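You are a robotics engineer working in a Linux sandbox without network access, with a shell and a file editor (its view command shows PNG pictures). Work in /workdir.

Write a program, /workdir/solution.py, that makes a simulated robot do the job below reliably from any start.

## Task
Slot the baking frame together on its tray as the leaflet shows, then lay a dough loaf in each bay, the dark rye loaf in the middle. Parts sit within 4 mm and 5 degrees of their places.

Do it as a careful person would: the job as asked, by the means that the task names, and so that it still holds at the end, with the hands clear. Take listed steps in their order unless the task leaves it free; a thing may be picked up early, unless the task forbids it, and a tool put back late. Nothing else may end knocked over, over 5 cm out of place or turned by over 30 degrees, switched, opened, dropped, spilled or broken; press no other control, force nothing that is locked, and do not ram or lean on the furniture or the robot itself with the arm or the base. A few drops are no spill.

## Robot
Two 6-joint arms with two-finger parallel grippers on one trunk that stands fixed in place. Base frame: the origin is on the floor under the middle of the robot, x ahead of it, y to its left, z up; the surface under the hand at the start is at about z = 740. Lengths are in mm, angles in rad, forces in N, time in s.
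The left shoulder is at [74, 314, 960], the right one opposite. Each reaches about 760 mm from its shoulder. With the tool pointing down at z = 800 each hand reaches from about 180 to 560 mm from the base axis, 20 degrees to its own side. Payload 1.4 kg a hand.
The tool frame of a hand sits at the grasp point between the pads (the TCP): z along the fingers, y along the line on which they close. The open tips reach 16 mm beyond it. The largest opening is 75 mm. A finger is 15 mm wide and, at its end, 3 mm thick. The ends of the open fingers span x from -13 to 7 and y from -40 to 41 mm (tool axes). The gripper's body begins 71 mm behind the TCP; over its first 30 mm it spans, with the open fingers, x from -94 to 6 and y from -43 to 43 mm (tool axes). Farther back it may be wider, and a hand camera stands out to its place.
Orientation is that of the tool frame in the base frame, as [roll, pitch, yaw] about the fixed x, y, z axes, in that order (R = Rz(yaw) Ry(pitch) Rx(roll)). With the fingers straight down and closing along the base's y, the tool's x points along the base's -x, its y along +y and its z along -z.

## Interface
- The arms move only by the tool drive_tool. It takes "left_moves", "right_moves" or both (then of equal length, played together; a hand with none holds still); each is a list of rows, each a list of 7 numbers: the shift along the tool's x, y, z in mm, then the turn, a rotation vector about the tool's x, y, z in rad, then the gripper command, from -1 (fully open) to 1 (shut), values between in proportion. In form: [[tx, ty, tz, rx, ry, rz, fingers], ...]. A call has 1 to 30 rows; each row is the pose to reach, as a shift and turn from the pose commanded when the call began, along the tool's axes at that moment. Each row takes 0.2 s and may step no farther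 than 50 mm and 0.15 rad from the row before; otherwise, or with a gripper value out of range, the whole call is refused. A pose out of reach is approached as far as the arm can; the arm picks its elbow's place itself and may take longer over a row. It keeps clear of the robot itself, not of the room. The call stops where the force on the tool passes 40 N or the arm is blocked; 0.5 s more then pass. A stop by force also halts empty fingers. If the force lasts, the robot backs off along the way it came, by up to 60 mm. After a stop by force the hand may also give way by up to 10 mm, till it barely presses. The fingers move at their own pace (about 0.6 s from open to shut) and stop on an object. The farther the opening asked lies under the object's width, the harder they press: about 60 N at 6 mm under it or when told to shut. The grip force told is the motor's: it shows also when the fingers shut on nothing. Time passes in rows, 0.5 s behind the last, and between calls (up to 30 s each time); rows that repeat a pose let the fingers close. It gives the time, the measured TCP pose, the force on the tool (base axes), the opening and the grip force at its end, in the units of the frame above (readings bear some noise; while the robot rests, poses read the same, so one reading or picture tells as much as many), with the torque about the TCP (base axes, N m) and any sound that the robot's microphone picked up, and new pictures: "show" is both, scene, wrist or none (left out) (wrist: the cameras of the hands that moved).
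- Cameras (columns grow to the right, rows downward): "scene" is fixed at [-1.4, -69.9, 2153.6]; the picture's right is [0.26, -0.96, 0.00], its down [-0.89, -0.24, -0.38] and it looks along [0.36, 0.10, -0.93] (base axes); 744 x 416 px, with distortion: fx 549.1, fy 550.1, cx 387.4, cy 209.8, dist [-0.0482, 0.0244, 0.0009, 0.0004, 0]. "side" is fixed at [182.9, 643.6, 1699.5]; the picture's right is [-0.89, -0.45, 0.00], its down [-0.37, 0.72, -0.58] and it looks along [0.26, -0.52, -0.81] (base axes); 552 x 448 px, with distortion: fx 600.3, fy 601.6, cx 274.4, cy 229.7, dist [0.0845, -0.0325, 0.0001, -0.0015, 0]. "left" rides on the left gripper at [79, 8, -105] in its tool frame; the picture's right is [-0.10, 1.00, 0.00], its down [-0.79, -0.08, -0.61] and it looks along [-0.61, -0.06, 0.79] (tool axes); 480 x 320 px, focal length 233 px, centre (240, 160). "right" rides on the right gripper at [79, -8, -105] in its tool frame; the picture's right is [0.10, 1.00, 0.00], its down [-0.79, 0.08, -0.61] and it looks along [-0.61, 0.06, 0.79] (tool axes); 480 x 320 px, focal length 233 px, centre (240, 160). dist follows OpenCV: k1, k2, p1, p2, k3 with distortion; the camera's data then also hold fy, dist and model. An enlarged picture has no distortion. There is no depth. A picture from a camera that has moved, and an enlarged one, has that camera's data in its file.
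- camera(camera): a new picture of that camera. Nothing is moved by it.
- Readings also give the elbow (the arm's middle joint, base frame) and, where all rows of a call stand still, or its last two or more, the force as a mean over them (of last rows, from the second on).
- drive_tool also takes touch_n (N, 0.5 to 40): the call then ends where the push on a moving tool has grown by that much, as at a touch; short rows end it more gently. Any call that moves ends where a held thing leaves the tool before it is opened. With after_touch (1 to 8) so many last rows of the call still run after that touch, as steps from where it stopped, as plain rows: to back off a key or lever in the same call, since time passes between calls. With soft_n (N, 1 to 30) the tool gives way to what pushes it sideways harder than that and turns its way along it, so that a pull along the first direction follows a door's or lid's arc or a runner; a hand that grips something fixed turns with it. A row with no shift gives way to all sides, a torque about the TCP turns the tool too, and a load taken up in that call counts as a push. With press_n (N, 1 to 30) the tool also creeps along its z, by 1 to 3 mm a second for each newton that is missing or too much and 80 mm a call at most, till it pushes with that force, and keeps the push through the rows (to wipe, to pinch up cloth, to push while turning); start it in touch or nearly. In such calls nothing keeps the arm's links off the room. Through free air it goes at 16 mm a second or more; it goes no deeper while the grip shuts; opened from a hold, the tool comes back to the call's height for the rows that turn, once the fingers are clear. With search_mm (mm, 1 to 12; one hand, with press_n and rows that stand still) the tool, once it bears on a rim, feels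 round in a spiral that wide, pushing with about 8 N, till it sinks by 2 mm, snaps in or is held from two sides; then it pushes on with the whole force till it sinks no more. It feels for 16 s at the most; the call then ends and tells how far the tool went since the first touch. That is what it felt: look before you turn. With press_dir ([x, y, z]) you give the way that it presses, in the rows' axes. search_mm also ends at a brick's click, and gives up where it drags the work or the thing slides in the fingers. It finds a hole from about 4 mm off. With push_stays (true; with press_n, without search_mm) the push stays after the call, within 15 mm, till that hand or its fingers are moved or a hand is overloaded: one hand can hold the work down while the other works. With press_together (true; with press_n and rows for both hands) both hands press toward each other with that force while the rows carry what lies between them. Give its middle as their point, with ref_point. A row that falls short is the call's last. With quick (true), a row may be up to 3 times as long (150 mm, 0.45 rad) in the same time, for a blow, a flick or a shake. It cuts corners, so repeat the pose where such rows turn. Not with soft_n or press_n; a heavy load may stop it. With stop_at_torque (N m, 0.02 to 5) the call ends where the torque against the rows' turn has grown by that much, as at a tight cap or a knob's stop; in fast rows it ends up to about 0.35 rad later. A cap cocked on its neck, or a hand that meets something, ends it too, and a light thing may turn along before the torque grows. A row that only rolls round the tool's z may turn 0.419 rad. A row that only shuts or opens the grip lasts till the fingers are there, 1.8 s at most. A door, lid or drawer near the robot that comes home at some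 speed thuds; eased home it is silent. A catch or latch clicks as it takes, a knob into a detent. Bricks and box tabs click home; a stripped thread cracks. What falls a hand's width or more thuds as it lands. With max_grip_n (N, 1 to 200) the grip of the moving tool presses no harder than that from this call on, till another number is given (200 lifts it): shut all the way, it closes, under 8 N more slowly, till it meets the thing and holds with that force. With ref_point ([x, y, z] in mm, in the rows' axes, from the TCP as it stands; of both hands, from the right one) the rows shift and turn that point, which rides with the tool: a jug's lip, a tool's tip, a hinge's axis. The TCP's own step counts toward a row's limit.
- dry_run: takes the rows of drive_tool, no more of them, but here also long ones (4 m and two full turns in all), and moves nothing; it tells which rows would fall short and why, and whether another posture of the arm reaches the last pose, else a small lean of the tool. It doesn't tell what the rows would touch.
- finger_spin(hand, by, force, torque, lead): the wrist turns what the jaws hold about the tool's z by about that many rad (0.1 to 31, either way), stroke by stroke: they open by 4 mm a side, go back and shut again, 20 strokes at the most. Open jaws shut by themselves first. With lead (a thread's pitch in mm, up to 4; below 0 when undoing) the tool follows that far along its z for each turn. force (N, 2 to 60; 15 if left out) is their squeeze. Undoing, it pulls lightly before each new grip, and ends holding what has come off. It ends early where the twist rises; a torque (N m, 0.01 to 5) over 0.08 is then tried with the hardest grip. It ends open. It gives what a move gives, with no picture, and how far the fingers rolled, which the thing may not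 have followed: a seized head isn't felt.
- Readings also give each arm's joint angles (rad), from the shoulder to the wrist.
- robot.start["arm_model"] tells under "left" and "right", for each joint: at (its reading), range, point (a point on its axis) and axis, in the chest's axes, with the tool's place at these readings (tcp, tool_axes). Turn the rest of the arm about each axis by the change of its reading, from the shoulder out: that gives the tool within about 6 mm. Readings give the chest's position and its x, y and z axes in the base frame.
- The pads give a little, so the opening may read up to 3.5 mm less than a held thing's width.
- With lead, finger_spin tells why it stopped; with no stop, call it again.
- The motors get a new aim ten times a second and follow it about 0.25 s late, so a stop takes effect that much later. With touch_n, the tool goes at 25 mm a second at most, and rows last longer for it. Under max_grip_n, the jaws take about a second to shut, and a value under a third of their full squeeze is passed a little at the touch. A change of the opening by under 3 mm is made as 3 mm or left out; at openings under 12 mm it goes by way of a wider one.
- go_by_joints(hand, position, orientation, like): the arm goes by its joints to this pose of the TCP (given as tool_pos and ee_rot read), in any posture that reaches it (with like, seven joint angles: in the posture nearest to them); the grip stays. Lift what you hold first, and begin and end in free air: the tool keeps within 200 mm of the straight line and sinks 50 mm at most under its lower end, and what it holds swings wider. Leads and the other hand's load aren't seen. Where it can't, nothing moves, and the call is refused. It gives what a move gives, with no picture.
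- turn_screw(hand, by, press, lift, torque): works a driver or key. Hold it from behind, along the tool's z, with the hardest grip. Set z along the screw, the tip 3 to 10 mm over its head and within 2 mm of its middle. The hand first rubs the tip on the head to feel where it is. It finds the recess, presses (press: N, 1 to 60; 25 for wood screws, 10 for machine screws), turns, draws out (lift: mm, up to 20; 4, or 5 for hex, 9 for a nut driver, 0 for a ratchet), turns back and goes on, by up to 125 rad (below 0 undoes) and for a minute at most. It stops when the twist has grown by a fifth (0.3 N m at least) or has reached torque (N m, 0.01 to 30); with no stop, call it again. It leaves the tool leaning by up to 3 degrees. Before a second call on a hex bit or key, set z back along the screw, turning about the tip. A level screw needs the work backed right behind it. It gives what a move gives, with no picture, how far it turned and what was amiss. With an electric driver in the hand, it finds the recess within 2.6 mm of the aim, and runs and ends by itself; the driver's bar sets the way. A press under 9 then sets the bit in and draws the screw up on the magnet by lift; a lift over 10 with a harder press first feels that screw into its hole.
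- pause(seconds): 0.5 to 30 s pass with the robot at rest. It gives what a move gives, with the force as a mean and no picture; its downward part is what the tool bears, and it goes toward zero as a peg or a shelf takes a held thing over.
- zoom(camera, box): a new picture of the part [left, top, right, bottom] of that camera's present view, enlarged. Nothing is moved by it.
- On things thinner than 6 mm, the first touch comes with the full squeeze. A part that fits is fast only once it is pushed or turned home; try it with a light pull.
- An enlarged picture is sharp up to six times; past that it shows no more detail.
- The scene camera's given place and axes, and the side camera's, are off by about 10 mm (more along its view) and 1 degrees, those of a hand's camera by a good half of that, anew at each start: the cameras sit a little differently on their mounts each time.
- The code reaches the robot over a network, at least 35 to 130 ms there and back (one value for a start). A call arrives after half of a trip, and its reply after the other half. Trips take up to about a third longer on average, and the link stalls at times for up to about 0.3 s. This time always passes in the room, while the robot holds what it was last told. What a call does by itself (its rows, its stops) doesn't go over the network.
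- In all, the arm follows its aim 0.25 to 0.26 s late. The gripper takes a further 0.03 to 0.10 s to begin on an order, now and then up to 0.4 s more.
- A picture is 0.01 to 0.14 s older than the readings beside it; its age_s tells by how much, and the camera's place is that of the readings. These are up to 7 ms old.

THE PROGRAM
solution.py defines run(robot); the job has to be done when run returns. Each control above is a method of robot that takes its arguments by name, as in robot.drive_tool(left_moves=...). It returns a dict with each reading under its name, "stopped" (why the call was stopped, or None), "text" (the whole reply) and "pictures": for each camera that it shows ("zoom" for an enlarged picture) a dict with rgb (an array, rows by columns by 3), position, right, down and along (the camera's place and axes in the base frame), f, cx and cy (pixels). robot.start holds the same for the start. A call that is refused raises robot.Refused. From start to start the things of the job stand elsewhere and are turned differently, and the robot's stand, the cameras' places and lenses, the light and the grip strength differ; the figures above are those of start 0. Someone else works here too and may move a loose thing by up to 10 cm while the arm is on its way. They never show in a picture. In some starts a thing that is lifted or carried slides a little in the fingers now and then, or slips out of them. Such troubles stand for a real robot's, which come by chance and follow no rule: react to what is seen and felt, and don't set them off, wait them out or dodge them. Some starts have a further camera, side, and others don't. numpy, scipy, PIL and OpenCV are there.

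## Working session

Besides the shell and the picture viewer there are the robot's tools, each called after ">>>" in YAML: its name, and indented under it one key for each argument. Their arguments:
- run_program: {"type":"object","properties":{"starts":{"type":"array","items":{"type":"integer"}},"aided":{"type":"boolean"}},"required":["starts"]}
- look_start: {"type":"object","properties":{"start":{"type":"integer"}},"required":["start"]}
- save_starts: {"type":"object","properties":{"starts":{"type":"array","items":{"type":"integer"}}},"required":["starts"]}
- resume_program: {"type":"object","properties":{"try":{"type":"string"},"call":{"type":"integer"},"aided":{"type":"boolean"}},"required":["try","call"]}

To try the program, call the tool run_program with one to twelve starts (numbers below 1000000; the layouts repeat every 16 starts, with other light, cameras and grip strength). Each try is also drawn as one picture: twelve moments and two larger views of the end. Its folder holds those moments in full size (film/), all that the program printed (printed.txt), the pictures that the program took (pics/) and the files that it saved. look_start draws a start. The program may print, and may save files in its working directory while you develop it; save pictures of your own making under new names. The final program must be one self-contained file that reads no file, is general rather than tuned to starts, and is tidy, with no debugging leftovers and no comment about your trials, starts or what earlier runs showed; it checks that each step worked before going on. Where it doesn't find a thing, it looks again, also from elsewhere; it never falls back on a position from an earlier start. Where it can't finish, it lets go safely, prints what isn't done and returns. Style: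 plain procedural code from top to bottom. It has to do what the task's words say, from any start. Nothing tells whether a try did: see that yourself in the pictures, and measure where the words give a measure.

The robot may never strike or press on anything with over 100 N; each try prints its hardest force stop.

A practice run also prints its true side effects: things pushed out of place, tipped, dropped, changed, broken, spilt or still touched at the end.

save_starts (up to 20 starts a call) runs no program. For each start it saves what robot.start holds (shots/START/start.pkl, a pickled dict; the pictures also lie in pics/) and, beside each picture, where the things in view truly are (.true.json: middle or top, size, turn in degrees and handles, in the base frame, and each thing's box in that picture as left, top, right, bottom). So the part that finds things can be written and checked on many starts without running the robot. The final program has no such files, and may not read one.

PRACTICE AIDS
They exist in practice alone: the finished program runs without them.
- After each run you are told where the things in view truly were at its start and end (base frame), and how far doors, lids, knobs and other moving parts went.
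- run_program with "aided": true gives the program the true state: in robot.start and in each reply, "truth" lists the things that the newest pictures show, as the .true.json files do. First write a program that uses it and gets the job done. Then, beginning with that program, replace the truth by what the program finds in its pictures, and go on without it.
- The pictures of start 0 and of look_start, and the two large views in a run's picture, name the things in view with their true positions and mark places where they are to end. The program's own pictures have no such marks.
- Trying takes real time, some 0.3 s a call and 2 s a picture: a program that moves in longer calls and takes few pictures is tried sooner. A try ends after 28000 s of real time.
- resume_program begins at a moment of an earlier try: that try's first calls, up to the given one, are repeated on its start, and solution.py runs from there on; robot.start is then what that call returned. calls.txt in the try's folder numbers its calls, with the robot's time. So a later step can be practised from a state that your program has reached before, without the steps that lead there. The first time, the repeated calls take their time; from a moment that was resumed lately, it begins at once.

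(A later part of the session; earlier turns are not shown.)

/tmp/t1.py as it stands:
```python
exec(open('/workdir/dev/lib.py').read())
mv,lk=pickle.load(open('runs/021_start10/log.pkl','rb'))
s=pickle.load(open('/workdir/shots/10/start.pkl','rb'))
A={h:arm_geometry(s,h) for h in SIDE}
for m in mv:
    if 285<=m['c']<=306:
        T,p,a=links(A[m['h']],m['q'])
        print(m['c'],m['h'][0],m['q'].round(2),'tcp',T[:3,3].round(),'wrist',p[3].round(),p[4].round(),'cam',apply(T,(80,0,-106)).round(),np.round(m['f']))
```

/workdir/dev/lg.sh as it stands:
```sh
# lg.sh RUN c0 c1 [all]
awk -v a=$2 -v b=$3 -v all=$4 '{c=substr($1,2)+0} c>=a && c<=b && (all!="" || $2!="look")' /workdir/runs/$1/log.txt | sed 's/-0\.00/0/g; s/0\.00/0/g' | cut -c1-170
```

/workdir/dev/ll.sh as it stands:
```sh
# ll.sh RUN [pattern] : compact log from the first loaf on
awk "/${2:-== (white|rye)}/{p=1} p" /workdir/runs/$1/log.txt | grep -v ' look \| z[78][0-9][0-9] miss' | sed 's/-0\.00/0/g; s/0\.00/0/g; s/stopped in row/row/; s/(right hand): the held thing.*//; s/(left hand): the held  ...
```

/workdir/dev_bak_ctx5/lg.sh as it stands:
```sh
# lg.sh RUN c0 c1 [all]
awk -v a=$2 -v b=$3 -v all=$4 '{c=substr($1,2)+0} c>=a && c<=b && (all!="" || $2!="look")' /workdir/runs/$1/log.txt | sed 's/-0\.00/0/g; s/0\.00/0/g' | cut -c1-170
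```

>>> run_program:
  starts: [160,162,166,167,168,169,171,172,173,174,175,143]
  aided: true

```text
start 160: the program ran to its end; ended at 862 s after 519 calls; force stops 0; side effects: none; picture: runs/032_start160/film.png
truly, at the start (base frame, mm): frame baking tray middle [451.0, 9.0, 748.0], turned -95.0 degrees; long frame side middle [605.0, 34.0, 767.0], turned -92.0 degrees; long frame side middle [651.0, 73.0, 767.0], turned -88.0 degrees; frame cross board middle [465.0, 236.0, 767.0], turned 2.0 degrees; frame cross board middle [426.0, 304.0, 767.0], turned 0.0 degrees; frame cross board middle [476.0, 346.0, 767.0], turned 4.0 degrees; frame cross board middle [486.0, 422.0, 767.0], turned 18.0 degrees; rye dough loaf middle [386.0, -242.0, 771.0], turned -83.0 degrees; white dough loaf middle [543.0, -290.0, 771.0], turned 139.0 degrees; white dough loaf middle [703.0, -278.0, 759.0], turned 150.0 degrees; floured loaf board middle [515.0, -283.0, 746.0], turned -86.0 degrees
truly, at the end (base frame, mm): frame baking tray middle [451.0, 9.0, 748.0], turned -95.0 degrees; long frame side middle [514.0, 1.0, 771.0], turned -96.0 degrees; long frame side middle [387.0, 14.0, 771.0], turned -96.0 degrees; frame cross board middle [446.0, -37.0, 771.0], turned -6.0 degrees; frame cross board middle [438.0, -123.0, 772.0], turned -6.0 degrees; frame cross board middle [454.0, 51.0, 771.0], turned -6.0 degrees; frame cross board middle [463.0, 139.0, 771.0], turned -6.0 degrees; rye dough loaf middle [450.0, 7.0, 763.0], turned -5.0 degrees; white dough loaf middle [459.0, 95.0, 763.0], turned 174.0 degrees; white dough loaf middle [442.0, -80.0, 763.0], turned 174.0 degrees
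The frame is together and the loaves are in their bays.
calls 519 real 1012

start 162: the program ran to its end; ended at 351 s after 179 calls; force stops 0; side effects: none; picture: runs/032_start162/film.png
truly, at the start (base frame, mm): frame baking tray middle [434.0, 6.0, 748.0], turned -87.0 degrees; long frame side middle [586.0, -40.0, 767.0], turned -96.0 degrees; long frame side middle [665.0, -44.0, 767.0], turned -77.0 degrees; frame cross board middle [525.0, 231.0, 767.0], turned -11.0 degrees; frame cross board middle [493.0, 283.0, 767.0], turned 6.0 degrees; frame cross board middle [489.0, 346.0, 767.0], turned -7.0 degrees; frame cross board middle [490.0, 427.0, 767.0], turned -22.0 degrees; rye dough loaf middle [411.0, -290.0, 771.0], turned 58.0 degrees; white dough loaf middle [530.0, -312.0, 771.0], turned -92.0 degrees; white dough loaf middle [712.0, -313.0, 759.0], turned 133.0 degrees; floured loaf board middle [530.0, -312.0, 746.0], turned -87.0 degrees
truly, at the end (base frame, mm): frame baking tray middle [434.0, 6.0, 748.0], turned -87.0 degrees; long frame side middle [497.0, 9.0, 771.0], turned -87.0 degrees; long frame side middle [702.0, -38.0, 746.0], turned -82.0 degrees; frame cross board middle [525.0, 231.0, 767.0], turned -11.0 degrees; frame cross board middle [493.0, 283.0, 767.0], turned 6.0 degrees; frame cross board middle [489.0, 346.0, 767.0], turned -7.0 degrees; frame cross board middle [490.0, 427.0, 767.0], turned -22.0 degrees; rye dough loaf middle [411.0, -290.0, 771.0], turned 58.0 degrees; white dough loaf middle [530.0, -312.0, 771.0], turned -92.0 degrees; white dough loaf middle [712.0, -313.0, 759.0], turned 133.0 degrees
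Not in place: the long side +64 mm from the tray's middle; the cross board -132 mm from the tray's middle; the cross board -44 mm from the tray's middle; the cross board +44 mm from the tray's middle; the cross board +132 mm from the tray's middle; the white loaf +88 mm from the tray's middle; the rye loaf +0 mm from the tray's middle; the white loaf -88 mm from the tray's middle.
calls 179 real 474

start 166: the program ran to its end; ended at 911 s after 578 calls; force stops 0; side effects: none; picture: runs/032_start166/film.png
truly, at the start (base frame, mm): frame baking tray middle [464.0, -71.0, 748.0], turned -90.0 degrees; long frame side middle [609.0, -122.0, 767.0], turned -91.0 degrees; long frame side middle [647.0, -77.0, 767.0], turned -91.0 degrees; frame cross board middle [428.0, 139.0, 767.0], turned 1.0 degrees; frame cross board middle [537.0, 195.0, 767.0], turned 1.0 degrees; frame cross board middle [544.0, 252.0, 767.0], turned 5.0 degrees; frame cross board middle [533.0, 313.0, 767.0], turned 13.0 degrees; rye dough loaf middle [354.0, -498.0, 771.0], turned 105.0 degrees; white dough loaf middle [469.0, -427.0, 771.0], turned -77.0 degrees; white dough loaf middle [635.0, -387.0, 759.0], turned -76.0 degrees; floured loaf board middle [469.0, -427.0, 746.0], turned -72.0 degrees
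truly, at the end (base frame, mm): frame baking tray middle [464.0, -71.0, 748.0], turned -90.0 degrees; long frame side middle [527.0, -71.0, 771.0], turned -90.0 degrees; long frame side middle [400.0, -72.0, 771.0], turned -90.0 degrees; frame cross board middle [464.0, -203.0, 772.0], turned 0.0 degrees; frame cross board middle [465.0, -116.0, 772.0], turned 0.0 degrees; frame cross board middle [464.0, -27.0, 771.0], turned 1.0 degrees; frame cross board middle [463.0, 61.0, 771.0], turned 0.0 degrees; rye dough loaf middle [463.0, -72.0, 763.0], turned -180.0 degrees; white dough loaf middle [464.0, 16.0, 763.0], turned 0.0 degrees; white dough loaf middle [464.0, -159.0, 763.0], turned -180.0 degrees; floured loaf board middle [469.0, -428.0, 746.0], turned -72.0 degrees
The frame is together and the loaves are in their bays.
calls 578 real 1089

start 167: the program ran to its end; ended at 964 s after 485 calls; force stops 0; side effects: none; picture: runs/032_start167/film.png
truly, at the start (base frame, mm): frame baking tray middle [373.0, -34.0, 748.0], turned 99.0 degrees; long frame side middle [548.0, -29.0, 767.0], turned -89.0 degrees; long frame side middle [592.0, 9.0, 767.0], turned -90.0 degrees; frame cross board middle [472.0, 168.0, 767.0], turned 0.0 degrees; frame cross board middle [504.0, 218.0, 767.0], turned -1.0 degrees; frame cross board middle [455.0, 285.0, 767.0], turned 3.0 degrees; frame cross board middle [408.0, 352.0, 767.0], turned -21.0 degrees; rye dough loaf middle [313.0, -433.0, 765.0], turned -123.0 degrees; white dough loaf middle [486.0, -382.0, 771.0], turned -95.0 degrees; white dough loaf middle [582.0, -447.0, 771.0], turned -79.0 degrees; floured loaf board middle [486.0, -382.0, 746.0], turned -90.0 degrees
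truly, at the end (base frame, mm): frame baking tray middle [373.0, -34.0, 748.0], turned 99.0 degrees; long frame side middle [435.0, -24.0, 771.0], turned -82.0 degrees; long frame side middle [310.0, -43.0, 771.0], turned -82.0 degrees; frame cross board middle [392.0, -164.0, 772.0], turned 8.0 degrees; frame cross board middle [366.0, 10.0, 771.0], turned 8.0 degrees; frame cross board middle [379.0, -77.0, 772.0], turned 8.0 degrees; frame cross board middle [353.0, 97.0, 771.0], turned 8.0 degrees; rye dough loaf middle [374.0, -36.0, 763.0], turned -171.0 degrees; white dough loaf middle [360.0, 53.0, 763.0], turned -172.0 degrees; white dough loaf middle [388.0, -120.0, 763.0], turned 10.0 degrees; floured loaf board middle [486.0, -382.0, 746.0], turned -90.0 degrees
The frame is together and the loaves are in their bays.
calls 485 real 1021

start 168: the program ran to its end; ended at 940 s after 544 calls; force stops 0; side effects: none; picture: runs/032_start168/film.png
truly, at the start (base frame, mm): frame baking tray middle [410.0, 50.0, 748.0], turned -90.0 degrees; long frame side middle [549.0, 40.0, 767.0], turned -89.0 degrees; long frame side middle [584.0, 86.0, 767.0], turned -91.0 degrees; frame cross board middle [386.0, 294.0, 767.0], turned 2.0 degrees; frame cross board middle [495.0, 340.0, 767.0], turned 3.0 degrees; frame cross board middle [413.0, 379.0, 767.0], turned 0.0 degrees; frame cross board middle [356.0, 475.0, 767.0], turned 10.0 degrees; rye dough loaf middle [258.0, -139.0, 759.0], turned 81.0 degrees; white dough loaf middle [470.0, -231.0, 771.0], turned 62.0 degrees; white dough loaf middle [576.0, -321.0, 771.0], turned 127.0 degrees; floured loaf board middle [461.0, -301.0, 746.0], turned -95.0 degrees
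truly, at the end (base frame, mm): frame baking tray middle [410.0, 50.0, 748.0], turned -90.0 degrees; long frame side middle [473.0, 50.0, 771.0], turned -91.0 degrees; long frame side middle [346.0, 50.0, 771.0], turned -91.0 degrees; frame cross board middle [409.0, 6.0, 771.0], turned 0.0 degrees; frame cross board middle [410.0, 94.0, 771.0], turned 0.0 degrees; frame cross board middle [407.0, -82.0, 771.0], turned 0.0 degrees; frame cross board middle [411.0, 182.0, 771.0], turned 0.0 degrees; rye dough loaf middle [409.0, 49.0, 763.0], turned 0.0 degrees; white dough loaf middle [410.0, 136.0, 763.0], turned 178.0 degrees; white dough loaf middle [410.0, -39.0, 763.0], turned -180.0 degrees
The frame is together and the loaves are in their bays.
calls 544 real 1054

start 169: the program ran to its end; ended at 1096 s after 681 calls; force stops 0; side effects: none; picture: runs/032_start169/film.png
truly, at the start (base frame, mm): frame baking tray middle [492.0, 57.0, 748.0], turned -101.0 degrees; long frame side middle [659.0, 72.0, 767.0], turned -90.0 degrees; long frame side middle [704.0, 70.0, 767.0], turned -92.0 degrees; frame cross board middle [480.0, 270.0, 767.0], turned 0.0 degrees; frame cross board middle [557.0, 329.0, 767.0], turned -13.0 degrees; frame cross board middle [550.0, 382.0, 767.0], turned 3.0 degrees; frame cross board middle [470.0, 432.0, 767.0], turned 9.0 degrees; rye dough loaf middle [433.0, -232.0, 771.0], turned -126.0 degrees; white dough loaf middle [661.0, -195.0, 771.0], turned 7.0 degrees; white dough loaf middle [680.0, -320.0, 771.0], turned 17.0 degrees; floured loaf board middle [558.0, -260.0, 746.0], turned -98.0 degrees
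truly, at the end (base frame, mm): frame baking tray middle [492.0, 57.0, 748.0], turned -101.0 degrees; long frame side middle [555.0, 43.0, 771.0], turned -101.0 degrees; long frame side middle [430.0, 67.0, 771.0], turned -101.0 degrees; frame cross board middle [485.0, 12.0, 771.0], turned -11.0 degrees; frame cross board middle [467.0, -75.0, 771.0], turned -11.0 degrees; frame cross board middle [518.0, 185.0, 771.0], turned -11.0 degrees; frame cross board middle [501.0, 98.0, 771.0], turned -11.0 degrees; rye dough loaf middle [491.0, 54.0, 763.0], turned 168.0 degrees; white dough loaf middle [508.0, 142.0, 763.0], turned -9.0 degrees; white dough loaf middle [474.0, -30.0, 763.0], turned -11.0 degrees
The frame is together and the loaves are in their bays.
calls 681 real 1266

start 171: the program ran to its end; ended at 751 s after 479 calls; force stops 0; side effects: none; picture: runs/032_start171/film.png
truly, at the start (base frame, mm): frame baking tray middle [307.0, -78.0, 748.0], turned -93.0 degrees; long frame side middle [473.0, -95.0, 767.0], turned -81.0 degrees; long frame side middle [543.0, -48.0, 767.0], turned -89.0 degrees; frame cross board middle [305.0, 168.0, 767.0], turned 15.0 degrees; frame cross board middle [365.0, 230.0, 767.0], turned -9.0 degrees; frame cross board middle [341.0, 297.0, 767.0], turned -2.0 degrees; frame cross board middle [279.0, 385.0, 767.0], turned 37.0 degrees; rye dough loaf middle [161.0, -447.0, 759.0], turned 2.0 degrees; white dough loaf middle [309.0, -290.0, 766.0], turned -174.0 degrees; white dough loaf middle [447.0, -437.0, 771.0], turned 55.0 degrees; floured loaf board middle [343.0, -388.0, 746.0], turned -83.0 degrees
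truly, at the end (base frame, mm): frame baking tray middle [307.0, -78.0, 748.0], turned -93.0 degrees; long frame side middle [371.0, -80.0, 771.0], turned -93.0 degrees; long frame side middle [244.0, -74.0, 771.0], turned -93.0 degrees; frame cross board middle [301.0, -209.0, 771.0], turned -3.0 degrees; frame cross board middle [310.0, -33.0, 771.0], turned -2.0 degrees; frame cross board middle [305.0, -121.0, 771.0], turned -2.0 degrees; frame cross board middle [314.0, 55.0, 771.0], turned -3.0 degrees; rye dough loaf middle [307.0, -77.0, 763.0], turned -3.0 degrees; white dough loaf middle [314.0, 10.0, 763.0], turned 180.0 degrees; white dough loaf middle [303.0, -165.0, 763.0], turned -4.0 degrees; floured loaf board middle [347.0, -392.0, 746.0], turned -85.0 degrees
The frame is together and the loaves are in their bays.
calls 479 real 960

start 172: the program ran to its end; ended at 1866 s after 1045 calls; force stops 0; side effects: none; picture: runs/032_start172/film.png
truly, at the start (base frame, mm): frame baking tray middle [478.0, -84.0, 748.0], turned -97.0 degrees; long frame side middle [646.0, -115.0, 767.0], turned -95.0 degrees; long frame side middle [690.0, -92.0, 767.0], turned -90.0 degrees; frame cross board middle [544.0, 129.0, 767.0], turned -2.0 degrees; frame cross board middle [565.0, 177.0, 767.0], turned 2.0 degrees; frame cross board middle [604.0, 248.0, 767.0], turned -5.0 degrees; frame cross board middle [513.0, 339.0, 767.0], turned 25.0 degrees; rye dough loaf middle [392.0, -478.0, 765.0], turned -80.0 degrees; white dough loaf middle [456.0, -342.0, 771.0], turned -77.0 degrees; white dough loaf middle [694.0, -362.0, 767.0], turned -107.0 degrees; floured loaf board middle [541.0, -398.0, 746.0], turned -84.0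 degrees
truly, at the end (base frame, mm): frame baking tray middle [478.0, -84.0, 748.0], turned -97.0 degrees; long frame side middle [540.0, -92.0, 771.0], turned -97.0 degrees; long frame side middle [414.0, -77.0, 771.0], turned -97.0 degrees; frame cross board middle [463.0, -216.0, 771.0], turned -6.0 degrees; frame cross board middle [482.0, -41.0, 771.0], turned -6.0 degrees; frame cross board middle [472.0, -128.0, 771.0], turned -6.0 degrees; frame cross board middle [493.0, 46.0, 771.0], turned -6.0 degrees; rye dough loaf middle [478.0, -84.0, 763.0], turned -7.0 degrees; white dough loaf middle [488.0, 2.0, 763.0], turned -6.0 degrees; white dough loaf middle [787.0, -368.0, 759.0], turned -87.0 degrees; floured loaf board middle [541.0, -398.0, 746.0], turned -84.0 degrees
Not in place: the white loaf -88 mm from the tray's middle.
calls 1045 real 1869

start 173: the program ran to its end; ended at 1557 s after 947 calls; force stops 0; side effects: none; picture: runs/032_start173/film.png
truly, at the start (base frame, mm): frame baking tray middle [314.0, -106.0, 748.0], turned -87.0 degrees; long frame side middle [473.0, -71.0, 767.0], turned -97.0 degrees; long frame side middle [580.0, -114.0, 767.0], turned -80.0 degrees; frame cross board middle [348.0, 122.0, 767.0], turned -9.0 degrees; frame cross board middle [401.0, 187.0, 767.0], turned -7.0 degrees; frame cross board middle [436.0, 245.0, 767.0], turned -1.0 degrees; frame cross board middle [364.0, 318.0, 767.0], turned -19.0 degrees; rye dough loaf middle [259.0, -450.0, 766.0], turned -11.0 degrees; white dough loaf middle [222.0, -350.0, 759.0], turned -87.0 degrees; white dough loaf middle [526.0, -433.0, 771.0], turned 142.0 degrees; floured loaf board middle [435.0, -460.0, 746.0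], turned -109.0 degrees; baking frame leaflet middle [739.0, 9.0, 873.0], turned -94.0 degrees
truly, at the end (base frame, mm): frame baking tray middle [314.0, -106.0, 748.0], turned -87.0 degrees; long frame side middle [379.0, -101.0, 771.0], turned -86.0 degrees; long frame side middle [253.0, -109.0, 771.0], turned -86.0 degrees; frame cross board middle [325.0, -237.0, 772.0], turned 4.0 degrees; frame cross board middle [313.0, -61.0, 771.0], turned 4.0 degrees; frame cross board middle [319.0, -149.0, 771.0], turned 4.0 degrees; frame cross board middle [307.0, 27.0, 771.0], turned -176.0 degrees; rye dough loaf middle [315.0, -105.0, 763.0], turned 1.0 degrees; white dough loaf middle [320.0, -193.0, 763.0], turned 2.0 degrees; white dough loaf middle [310.0, -19.0, 763.0], turned -178.0 degrees; floured loaf board middle [435.0, -460.0, 746.0], turned -109.0 degrees
Not in place: the cross board -132 mm from the tray's middle.
calls 947 real 1681

start 174: the program ran to its end; ended at 764 s after 452 calls; force stops 0; side effects: none; picture: runs/032_start174/film.png
truly, at the start (base frame, mm): frame baking tray middle [424.0, 68.0, 748.0], turned -82.0 degrees; long frame side middle [594.0, 77.0, 767.0], turned -93.0 degrees; long frame side middle [671.0, 54.0, 767.0], turned -81.0 degrees; frame cross board middle [577.0, 282.0, 767.0], turned 1.0 degrees; frame cross board middle [543.0, 340.0, 767.0], turned -8.0 degrees; frame cross board middle [463.0, 396.0, 767.0], turned -1.0 degrees; frame cross board middle [518.0, 471.0, 767.0], turned 10.0 degrees; rye dough loaf middle [369.0, -354.0, 771.0], turned 107.0 degrees; white dough loaf middle [454.0, -293.0, 771.0], turned -96.0 degrees; white dough loaf middle [615.0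, -287.0, 766.0], turned -131.0 degrees; floured loaf board middle [454.0, -293.0, 746.0], turned -91.0 degrees
truly, at the end (base frame, mm): frame baking tray middle [424.0, 68.0, 748.0], turned -82.0 degrees; long frame side middle [486.0, 77.0, 771.0], turned -82.0 degrees; long frame side middle [361.0, 58.0, 771.0], turned -82.0 degrees; frame cross board middle [404.0, 198.0, 771.0], turned 9.0 degrees; frame cross board middle [417.0, 111.0, 771.0], turned 9.0 degrees; frame cross board middle [429.0, 24.0, 771.0], turned 8.0 degrees; frame cross board middle [442.0, -64.0, 771.0], turned 8.0 degrees; rye dough loaf middle [424.0, 67.0, 763.0], turned -171.0 degrees; white dough loaf middle [411.0, 154.0, 763.0], turned -171.0 degrees; white dough loaf middle [437.0, -20.0, 763.0], turned -172.0 degrees; floured loaf board middle [454.0, -293.0, 746.0], turned -91.0 degrees
The frame is together and the loaves are in their bays.
calls 452 real 916

start 175: the program ran to its end; ended at 787 s after 518 calls; force stops 0; side effects: none; picture: runs/032_start175/film.png
truly, at the start (base frame, mm): frame baking tray middle [430.0, -109.0, 748.0], turned 73.0 degrees; long frame side middle [597.0, -112.0, 767.0], turned -90.0 degrees; long frame side middle [649.0, -72.0, 767.0], turned -94.0 degrees; frame cross board middle [508.0, 132.0, 767.0], turned 3.0 degrees; frame cross board middle [495.0, 188.0, 767.0], turned -9.0 degrees; frame cross board middle [511.0, 250.0, 767.0], turned -7.0 degrees; frame cross board middle [512.0, 322.0, 767.0], turned 7.0 degrees; rye dough loaf middle [314.0, -384.0, 759.0], turned -92.0 degrees; white dough loaf middle [577.0, -395.0, 771.0], turned 114.0 degrees; white dough loaf middle [691.0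, -371.0, 759.0], turned 166.0 degrees; floured loaf board middle [508.0, -417.0, 746.0], turned -82.0 degrees
truly, at the end (base frame, mm): frame baking tray middle [430.0, -109.0, 748.0], turned 73.0 degrees; long frame side middle [491.0, -127.0, 771.0], turned -107.0 degrees; long frame side middle [369.0, -90.0, 771.0], turned -107.0 degrees; frame cross board middle [391.0, -235.0, 771.0], turned -17.0 degrees; frame cross board middle [417.0, -151.0, 772.0], turned -17.0 degrees; frame cross board middle [443.0, -67.0, 772.0], turned -17.0 degrees; frame cross board middle [468.0, 17.0, 772.0], turned -17.0 degrees; rye dough loaf middle [429.0, -111.0, 763.0], turned -17.0 degrees; white dough loaf middle [455.0, -26.0, 763.0], turned 162.0 degrees; white dough loaf middle [403.0, -192.0, 763.0], turned 163.0 degrees; floured loaf board middle [508.0, -417.0, 746.0], turned -82.0 degrees
The frame is together and the loaves are in their bays.
calls 518 real 977

start 143: the program ran to its end; ended at 1287 s after 744 calls; force stops 0; side effects: none; picture: runs/032_start143/film.png
truly, at the start (base frame, mm): frame baking tray middle [430.0, -109.0, 748.0], turned 73.0 degrees; long frame side middle [597.0, -112.0, 767.0], turned -90.0 degrees; long frame side middle [649.0, -72.0, 767.0], turned -94.0 degrees; frame cross board middle [508.0, 132.0, 767.0], turned 3.0 degrees; frame cross board middle [495.0, 188.0, 767.0], turned -9.0 degrees; frame cross board middle [511.0, 250.0, 767.0], turned -7.0 degrees; frame cross board middle [512.0, 322.0, 767.0], turned 7.0 degrees; rye dough loaf middle [314.0, -384.0, 759.0], turned -92.0 degrees; white dough loaf middle [577.0, -395.0, 771.0], turned 114.0 degrees; white dough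 loaf middle [691.0, -371.0, 759.0], turned 166.0 degrees; floured loaf board middle [508.0, -417.0, 746.0], turned -82.0 degrees
truly, at the end (base frame, mm): frame baking tray middle [430.0, -109.0, 748.0], turned 73.0 degrees; long frame side middle [491.0, -127.0, 771.0], turned -107.0 degrees; long frame side middle [369.0, -90.0, 771.0], turned -107.0 degrees; frame cross board middle [391.0, -235.0, 771.0], turned -17.0 degrees; frame cross board middle [417.0, -151.0, 771.0], turned -17.0 degrees; frame cross board middle [443.0, -66.0, 772.0], turned -17.0 degrees; frame cross board middle [468.0, 17.0, 772.0], turned -17.0 degrees; rye dough loaf middle [429.0, -109.0, 763.0], turned -17.0 degrees; white dough loaf middle [454.0, -24.0, 763.0], turned 163.0 degrees; white dough loaf middle [404.0, -195.0, 763.0], turned 164.0 degrees; floured loaf board middle [508.0, -417.0, 746.0], turned -82.0 degrees
The frame is together and the loaves are in their bays.
calls 744 real 1337
```

```bash
cd /workdir; sh dev/ll.sh 032_start162 "==" 500; sh dev/ll.sh 032_start172 "== white" 330 | head -12;  sh dev/ll.sh 032_start173 "==" 300
```

```text
c33   long -63.5 R6(u20 t32 l-12); gm 1.7; STOPPED row 9; DROPPED width 0.0; SEARCH; found long 0.7 0.8 (600.6 -30.3 740.0) yaw 85.5; examined long 685/706 (600.4 -30.4 739.5) yaw 85.5 tilt 0 -0.1;
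c63   long -63.5 R9(u-20 t-24 l12); gm 0.4; in hand [0.4 -0.1 0.4 | -0 -0 -0.2] w11.6; left at [0.4 1.4 0 | 0 0 -0.2];
c108   long 63.5 R13(u20 t16 l-36); SEARCH; lost long 0.4 186/414; found long 0.9 0.9 (671.3 -31.1 746.8) yaw 98.7 tilt -0 57.3; examined long 745/821 (670 -30.6 746.8) yaw 98.7 tilt -0 57.3;
c129   long -63.5 L3(u-0 t32); gm 0.6; in hand [-1.8 -0.4 -0.7 | 0 0.5 0.3] w11.6; left at [-0 -0.2 0 | 0 0 -0.0]; FINAL l(-0 -0.2 -0.0) l(inf inf inf) c(inf inf inf) c(inf inf inf) c(inf inf inf) c(inf inf inf) w(inf inf inf) r(inf inf inf) w(inf inf inf);


c350   white 88 R1(u6 t16); gm 1.9; in hand [-0 -0 -1.5 | 0 -0.2 -0.2] w44.5; left at [-0 1.1 0 | 0 0 -0.8];
c391   rye 0 R0(u5 t8); gm 1.8; in hand [0.1 -0 -2.5 | 0 2 -0.9] w45.2; left at [0.1 -1.1 0 | 0 0 -0.5];
c436   white -88 X;
c445   detour R13(u5 t8 l-30) (540 -380 752.0) yaw 22.5; gm 1.6; DROPPED width 0.7; SEARCH; found white 1.1 0.8 (693.5 -379.5 746.6) yaw 89.9 tilt 3.7 3.9; examined white 171/179 (694.6 -381.9 740.6) yaw 86.9 tilt -1.1 9.1; hover -0.3;
c478   white -88 X;
c487   detour R11(u5 t8 l36) (540 -410 752.0) yaw 135.0; gm 6.3; STOPPED row 5; DROPPED width 24.1; SEARCH; found white 1 0.8 (708.2 -379.9 746.4) yaw 90.8 tilt 2.7 3.1; examined white 175/175 (710 -382 739.9) yaw 89.1 tilt -0.7 6.5; hover -0.6;
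c519   white -88 X;
c528   detour R12(u5 t8 l-36) (540 -410 752.0) yaw 45.0; gm 2.2; STOPPED row 6; DROPPED width 15.6; SEARCH; found white 1 0.8 (717.9 -380.5 746.6) yaw 91.7 tilt 3.1 2.4; examined white 170/172 (720.1 -382.9 739.7) yaw 89.8 tilt -0.4 5.1; hover -0.7;
c562   white -88 X;
c571   detour R15(u8 t24 l36) (540 -410 752.0) yaw 135.0; gm 1.7; STOPPED row 5; DROPPED width 12.9; SEARCH; found white 1 0.8 (730.1 -382.3 745.4) yaw 91.2 tilt 2.9 1.9; examined white 169/169 (731.3 -384.1 740.0) yaw 88.9 tilt -0.6 4.9; hover -0.4;
c600   white -88 X;

c34   long -63.5 R0(u-0 t-0); gm 0.3; in hand [0.5 0 0.7 | -0 -0.4 0.0] w11.8; left at [-0.6 0.6 0 | 0 0 0.1];
c70   long 63.5 R3(u-0 t8 l-12); gm 1.7; in hand [0.7 -0.1 -1.1 | 0 -0.1 0.3] w11.8; left at [0.6 -0.4 0 | 0 0 -0.1];
c115   cross -132 R2(u20 t-0 l6); gm 1.0; in hand [-0.3 0.1 0.8 | -0.2 -0.4 0.2] w11.5; dipped [1.1 -0.5 2.6 | 0.2 -1.1 0.1]; seated [0.7 0.3 0.1 | 0.1 -0.3 -0.2]; left at [0.4 -0.1 0 | 0 0 -0.0];
c152   cross -44 L4(u-15 t16); gm 1.0; in hand [3.4 -0.1 0.1 | -0.1 -1.3 -0.1] w11.5; dipped [-0.1 -1.2 1 | -0.6 -0.1 0.1]; seated [0.3 0.2 0.3 | -0 -0.4 -0.1]; left at [0.6 0.6 0 | 0 0 -0.0];
c192   cross 44 L0(u20 t-8); gm 0.6; in hand [-0.8 -0.1 2 | -0 -0 0] w11.5; dipped [-0.6 1 3.4 | -0.2 0 -0.0]; seated [0.1 -0.5 0.6 | -0.1 -0 0.1]; left at [0.2 -0.3 0 | 0 0 0.0];
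c232   cross 132 L0(u20 t-8); gm 1.3; STOPPED row 9; DROPPED width 0.0; SEARCH; found cross 0.8 0.9 (367.1 332.8 747.6) yaw 158.5 tilt -3 57.2; examined cross 361/520 (370.1 331.9 749.5) yaw 159.9 tilt 1.7 57.1;
c259   stand up cross left 5.2 (340 0 859.0) yaw 22.5 tilt 0 40.5; gm 2.0; takeover 2.5; gm 0.9; set aside 3.5 (300 100 740.0) yaw 0; in hand [-0.5 -0.2 3.2 | -0 0 0.0] w11.5; SEARCH;
c314   cross 132 R0(u20 t-8); gm 2.2; in hand [-0.9 0 -0.3 | 0 2.6 0.1] w11.5; dipped [0.1 0.8 0.6 | -0.3 0.4 0.4]; seated [0.3 0.7 0 | -0 0 -0.0]; left at [-0.4 -0.5 -0 | 0 0 -0.1];
c356   white 88 R0(u5 t8); gm 1.3; in hand [4 -0 0.1 | 0 -3.3 0.2] w44.2; left at [1 0.4 0 | 0 0 -1.7];
c390   rye 0 R1(u-2 t-24); gm 1.1; in hand [1.3 0.1 1.1 | -0 2.4 -0.1] w43.7; PUT FAILED; in hand [1 0.2 0.3 | -0 3 -0.7] w43.7; PUT FAILED; in hand [0.4 0.2 -0.1 | -0 3.5 -1.0] w43.7; PUT FAILED; set aside 1.9 (254.7 -439.8 746.4) yaw 169.5; in hand [0.3 0.2 -1.1 | 0 1.5 0.0] w43.7; SEARCH;
c455   rye 0 R8(u-2 t-24); gm 1.7; in hand [2.2 0.2 0.6 | -0 1.9 -0.3] w44.0; PUT FAILED; in hand [1.3 0.1 -0.1 | -0 1.9 -0.4] w44.0; PUT FAILED; in hand [1.1 0.1 -0 | -0 1.6 -0.5] w44.0; PUT FAILED; set aside 1.9 (253.6 -441.2 746.1) yaw 167.7; in hand [0.6 0.1 -3.6 | 0 0.2 0.1] w44.0; SEARCH;
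c520   drag R0(u20 t-0)[2.7 -0.5 -0 | 0 -0 -0.2]; gm 0.7; before l(0.7 0.4 0.0) l(0.6 1 0.0) c(0.4 -0.5 0.1) c(1.2 -0.4 -0.2) c(1.1 -0.8 -0.3) c(1 -1.3 -0.4) w(-0.4 -0.5 -2.0) r(inf inf inf) w(inf inf inf); inspect l(0.1 5.3 -0.2) l(0.8 5.8 -0.2) c(5.7 -0.5 -0.2) c(6.1 -0.5 -0.5) c(5.8 -0.5 -0.4) c(
c563   drag R3(u5 t-0)[5.3 -1.1 0 | 0 0 -0.5]; gm 1.5; before l(1.3 2.9 -1.0) l(0.5 3.5 -1.1) c(5.5 -0.9 0.4) c(4.3 -0.9 0.4) c(2.5 -1.6 0.3) c(0.4 -1.6 0.3) w(4.1 -0.2 -1.7) r(inf inf inf) w(inf inf inf); inspect l(1 -1.8 -0.9) l(-0.1 -1.3 -0.9) c(0.4 -0.5 0.5) c(-0.6 -0.7 0.5) c(-2 -1 0.5) c(-3.9 
c628   drag L2(u5 t-0)[-3.9 -1.1 0 | 0 0 0.4]; gm 1.0; before l(-0.3 0.1 -0.0) l(-0.1 0.7 -0.0) c(0.2 0.2 -0.1) c(-0.1 0.1 -0.0) c(-0 -0.5 -0.1) c(0.5 -0.1 -0.2) w(-0.1 -0.1 -1.6) r(inf inf inf) w(inf inf; inspect l(0 5 -0.2) l(0.9 5.5 -0.2) c(5.4 -0.5 -0.2) c(5 -0.7 -0.2) c(4.7 -1 -0.2) c(5.1 -0.6 
c685   drag R0(u20 t-0)[5.4 -0.5 -0 | 0 0 -0.2]; gm 0.8; before l(0.6 2.4 0.9) l(0.4 3 0.9) c(0.4 -0.3 0.1) c(2.4 -0.4 0.1) c(3.5 -1.2 -0.2) c(4.9 -0.9 -0.3) w(4.5 -0.6 -1.9) r(inf inf inf) w(inf inf inf); inspect l(-0.1 -2.5 1.0) l(-0.6 -1.9 1.1) c(-4.9 0.4 0.3) c(-2.7 0.2 0.2) c(-1.1 -0.2 0.0) c(0
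c731   white -88 X;
c739   detour R9(u3 t0 l-30) (390 -410 752.0) yaw 135.0; gm 0.7; in hand [6.5 -1.3 4.8 | -0 -0.9 1.3] w44.8; left at [-5.2 5.9 1.2 | 14.4 0 -0.5];
c765   white -88 R0(u3 t-0); gm 1.5; in hand [0.7 -0.1 -7.3 | 0 -0.2 0.0] w45.4; left at [-0.3 0.3 -0 | 0 0 -2.6];
c800   rye 0 R15(u-2 t-24); gm 0.8; in hand [0.7 0 -1.6 | 0 1.8 0.4] w43.7; PUT FAILED; in hand [0.4 0 -2.1 | -0 3.8 0.2] w43.7; PUT FAILED; in hand [0.5 0 -1.3 | 0 2.3 0.5] w43.7; PUT FAILED; set aside 1.9 (252.8 -442.8 745.9) yaw 168.2; in hand [0.3 0.1 -3.1 | 0 1.2 1.0] w43.7; SEARCH;
c864   rye 0 R22(u-2 t-24);
c872   detour R8(u3 t-0 l30) (390 -410 752.0) yaw 0; gm 1.6; in hand [1.6 0.3 1.5 | 0.1 -1.8 0.1] w43.4; left at [0.5 -3.5 -2.2 | -10.3 -1.8 -1.2];
c897   rye 0 R0(u3 t-0); gm 1.3; in hand [2 -0 -2.7 | 0 -3.9 -1.5] w45.1; left at [-1.3 0.5 -0 | 0 0 -1.6]; before l(2.3 -2.4 0.9) l(0.6 -1.8 0.9) c(-3.9 -0.9 0.8) c(-2.6 -1 0.8) c(-1.2 -2 0.7) c(0.3 -1.9 0.6) w(-0.6 -0.6 -1.8) r(-1.3 -1.1 -1.0) w(-1.2 -0.9; inspect l(2.5 -2.3 0.9) l(0.6 -1.8 0.9) c
```

```bash
cd /workdir && sh dev/lg.sh 032_start173 398 425 1 | cut -c1-130; grep -n "before\|inspect" runs/032_start173/log.txt | cut -c1-150 | head -4; cat dev/t1.py | head -40; cat dev/lib.py
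```

```text
c398   look 126/126 r d[-0.3 0.0 0.1 | -0.09 -0.01 -0.02]
c398 grip miss 1.1
c404   look 468/472 536/559 597/654 r d[-0.3 0.1 -0.8 | -0.02 -0.08 0.02] r:0.85
c404 in hand [1.3 0.1 1.1 | -0.01 2.47 -0.18] w43.7
c410   look 485/491 471/504 686/766 r d[0.7 0.4 0.9 | 0.08 0.08 -0.08]
c410 z799 miss 1.3 [0.9 -0.4 0.8 | 0.57 0.29 0.03]
c411 PUT FAILED
c416   look 466/471 536/559 586/645 r d[-0.3 0.7 -0.1 | -0.02 -0.05 -0.20] r:0.89
c416 in hand [1.0 0.2 0.3 | -0.03 3.09 -0.71] w43.7
c422   look 488/496 469/496 682/753 r d[-0.4 -0.9 0.1 | 0.02 -0.02 0.22]
c422 z798 miss 1.1 [-0.5 1.1 1.0 | 1.10 0.54 -0.06]
c423 PUT FAILED
217:c549 before  l(0.7 0.4 0.0) l(0.6 1.0 0.0) c(0.4 -0.5 0.1) c(1.2 -0.4 -0.2) c(1.1 -0.8 -0.3) c(1.0 -1.3 -0.4) w(-0.4 -0.5 -2.0) r(inf inf inf) w(i
220:c563 inspect l(0.1 5.3 -0.2) l(0.8 5.8 -0.2) c(5.7 -0.5 -0.2) c(6.1 -0.5 -0.5) c(5.8 -0.5 -0.4) c(5.3 -1.1 -0.6) w(4.1 -0.5 -1.9) r(inf inf inf) w
233:c614 before  l(1.3 2.9 -1.0) l(0.5 3.5 -1.1) c(5.5 -0.9 0.4) c(4.3 -0.9 0.4) c(2.5 -1.6 0.3) c(0.4 -1.6 0.3) w(4.1 -0.2 -1.7) r(inf inf inf) w(inf
236:c628 inspect l(1.0 -1.8 -0.9) l(-0.1 -1.3 -0.9) c(0.4 -0.5 0.5) c(-0.6 -0.7 0.5) c(-2.0 -1.0 0.5) c(-3.9 -1.1 0.4) w(-0.4 -0.0 -1.4) r(inf inf inf
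# tray outline residuals by side and by camera, from logged looks
exec(open('/workdir/dev/lib.py').read())
import collections
for run in sys.argv[1:]:
    run='runs/'+run;M,L=pickle.load(open(run+'/log.pkl','rb'));R=collections.defaultdict(list)
    for l in L[:14]+L[14::9]:
        views,things=relook(run,l['c'])
        tr=[t for t in things if t['kind']=='tray'][0];tr['parent']=None;tr['cov']=leeway(tr,1e-3)
        fit(views,[tr],[tr],[t for t in things if t is not tr],reaches=(5,))
        for s,t,c in LAST['m']:
            eye=placed(s['view']['camera'])[:3,3];name='scene' if eye[2]>1950 else 'side' if eye[2]>1400 else 'hand'
            X=apply(tr['T'],s['points']);mm=s['miss']*np.linalg.norm(X-eye,axis=1)/s['view']['f']
            le=apply(inverse(tr['T']),eye);p=s['points']
            for ax,h in((0,167),(1,98.5)):
                on=(abs(p[:,ax])>h-5)&(abs(p[:,1-ax])<(98.5,167)[ax]-12)
                for sg in(-1,1):
                    m=on&(np.sign(p[:,ax])==sg)
                    ang=np.degrees(np.arctan2(sg*le[ax]-h,le[2]))
                    if (m&(c>.5)).sum()>8: R[name,'xy'[ax],int(round(ang/15)*15) if name=='hand' else int(round(ang/3)*3)].append((np.median(mm[m&(c>.5)]),(c[m]>.5).mean()))
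    print(run[5:],' '.join('%s%s%+d:%.1f(%d)'%(k[0][:2],k[1],k[2],np.median([a for a,b in v]),len(v)) for k,v in sorted(R.items()) if len(v)>1))
import glob
for _f in sorted(glob.glob('/workdir/dev/p[0-9].py'))+['/workdir/dev/dbg.py']: exec(compile(open(_f).read(),_f,'exec'))
KIND={'frame baking tray':'tray','long frame side':'long','frame cross board':'cross','rye dough loaf':'rye','white dough loaf':'white','floured loaf board':'plank','baking frame leaflet':'leaflet'}
def rpose(r,h): return frame(r[h+'_tool_pos'],Rotation.from_euler('xyz',r[h+'_ee_rot']).as_matrix())
HANDS=tuple(SIDE)
import json,os
def loadpic(f):
    j=json.load(open(f[:-4]+'.json'));j['rgb']=cv2.imread(f)[:,:,::-1].copy();return j
def truth_of(s):
    d={}
    for f in glob.glob(f'/workdir/shots/{s%16}/pics/*.true.json'):
        for t in json.load(open(f))['things']: d[t['name'],tuple(t['centre'])]=t
    return list(d.values())
def tnode(t,cov=None):
    k=KIND[t['name']];c=t['centre']
    return node(upright(c[0],c[1],740 if k in('long','cross','tray') and c[2]<769 else c[2]-t['size'][2]/2,t['yaw']*DEG),spread((1,1,.05),(.05,.05,1)) if cov is None else cov,shape=SHAPES[k],kind=k)
def callpics(run):
    calls=[l.split() for l in open(run+'/calls.txt') if l[0].isdigit()]
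    cs=[int(c[0]) for c in calls if c[3] in('camera','zoom')]
    fs_=sorted([f for f in glob.glob(run+'/pics/*.png') if not os.path.basename(f).startswith('000_')],key=lambda f:int(os.path.basename(f).split('_')[0]))
    assert len(cs)==len(fs_),(len(cs),len(fs_))
    return dict(zip(cs,fs_))
def relook(run,c):
    """views and things of a logged look"""
    M,L=pickle.load(open(run+'/log.pkl','rb'));P=callpics(run);l=[l for l in L if l['c']==c][-1];n=len(l['cams']);views=[]
    for k,T in enumerate(l['cams']):
        f=P[[x for x in P if x<=c][k-n]];p=loadpic(f);name=f[:-4].split('_')[-1]
        if name=='zoom': name='scene' if T[2,3]>1950 else 'side'
        g=l['gains'][k] if 'gains' in l else colour_cast([loadpic(f'{run}/pics/000_{name}.png')]+([loadpic([x for x in P.values() if name in x][0])] if name in SIDE else []))
        views.append(make_view(p,node(T,spread(1,.2),gains=g),l['screens'][k] if 'screens' in l else ()))
    return views,[node(T,None,kind=k,shape=SHAPES[k]) for k,T,h in l['things']]
```

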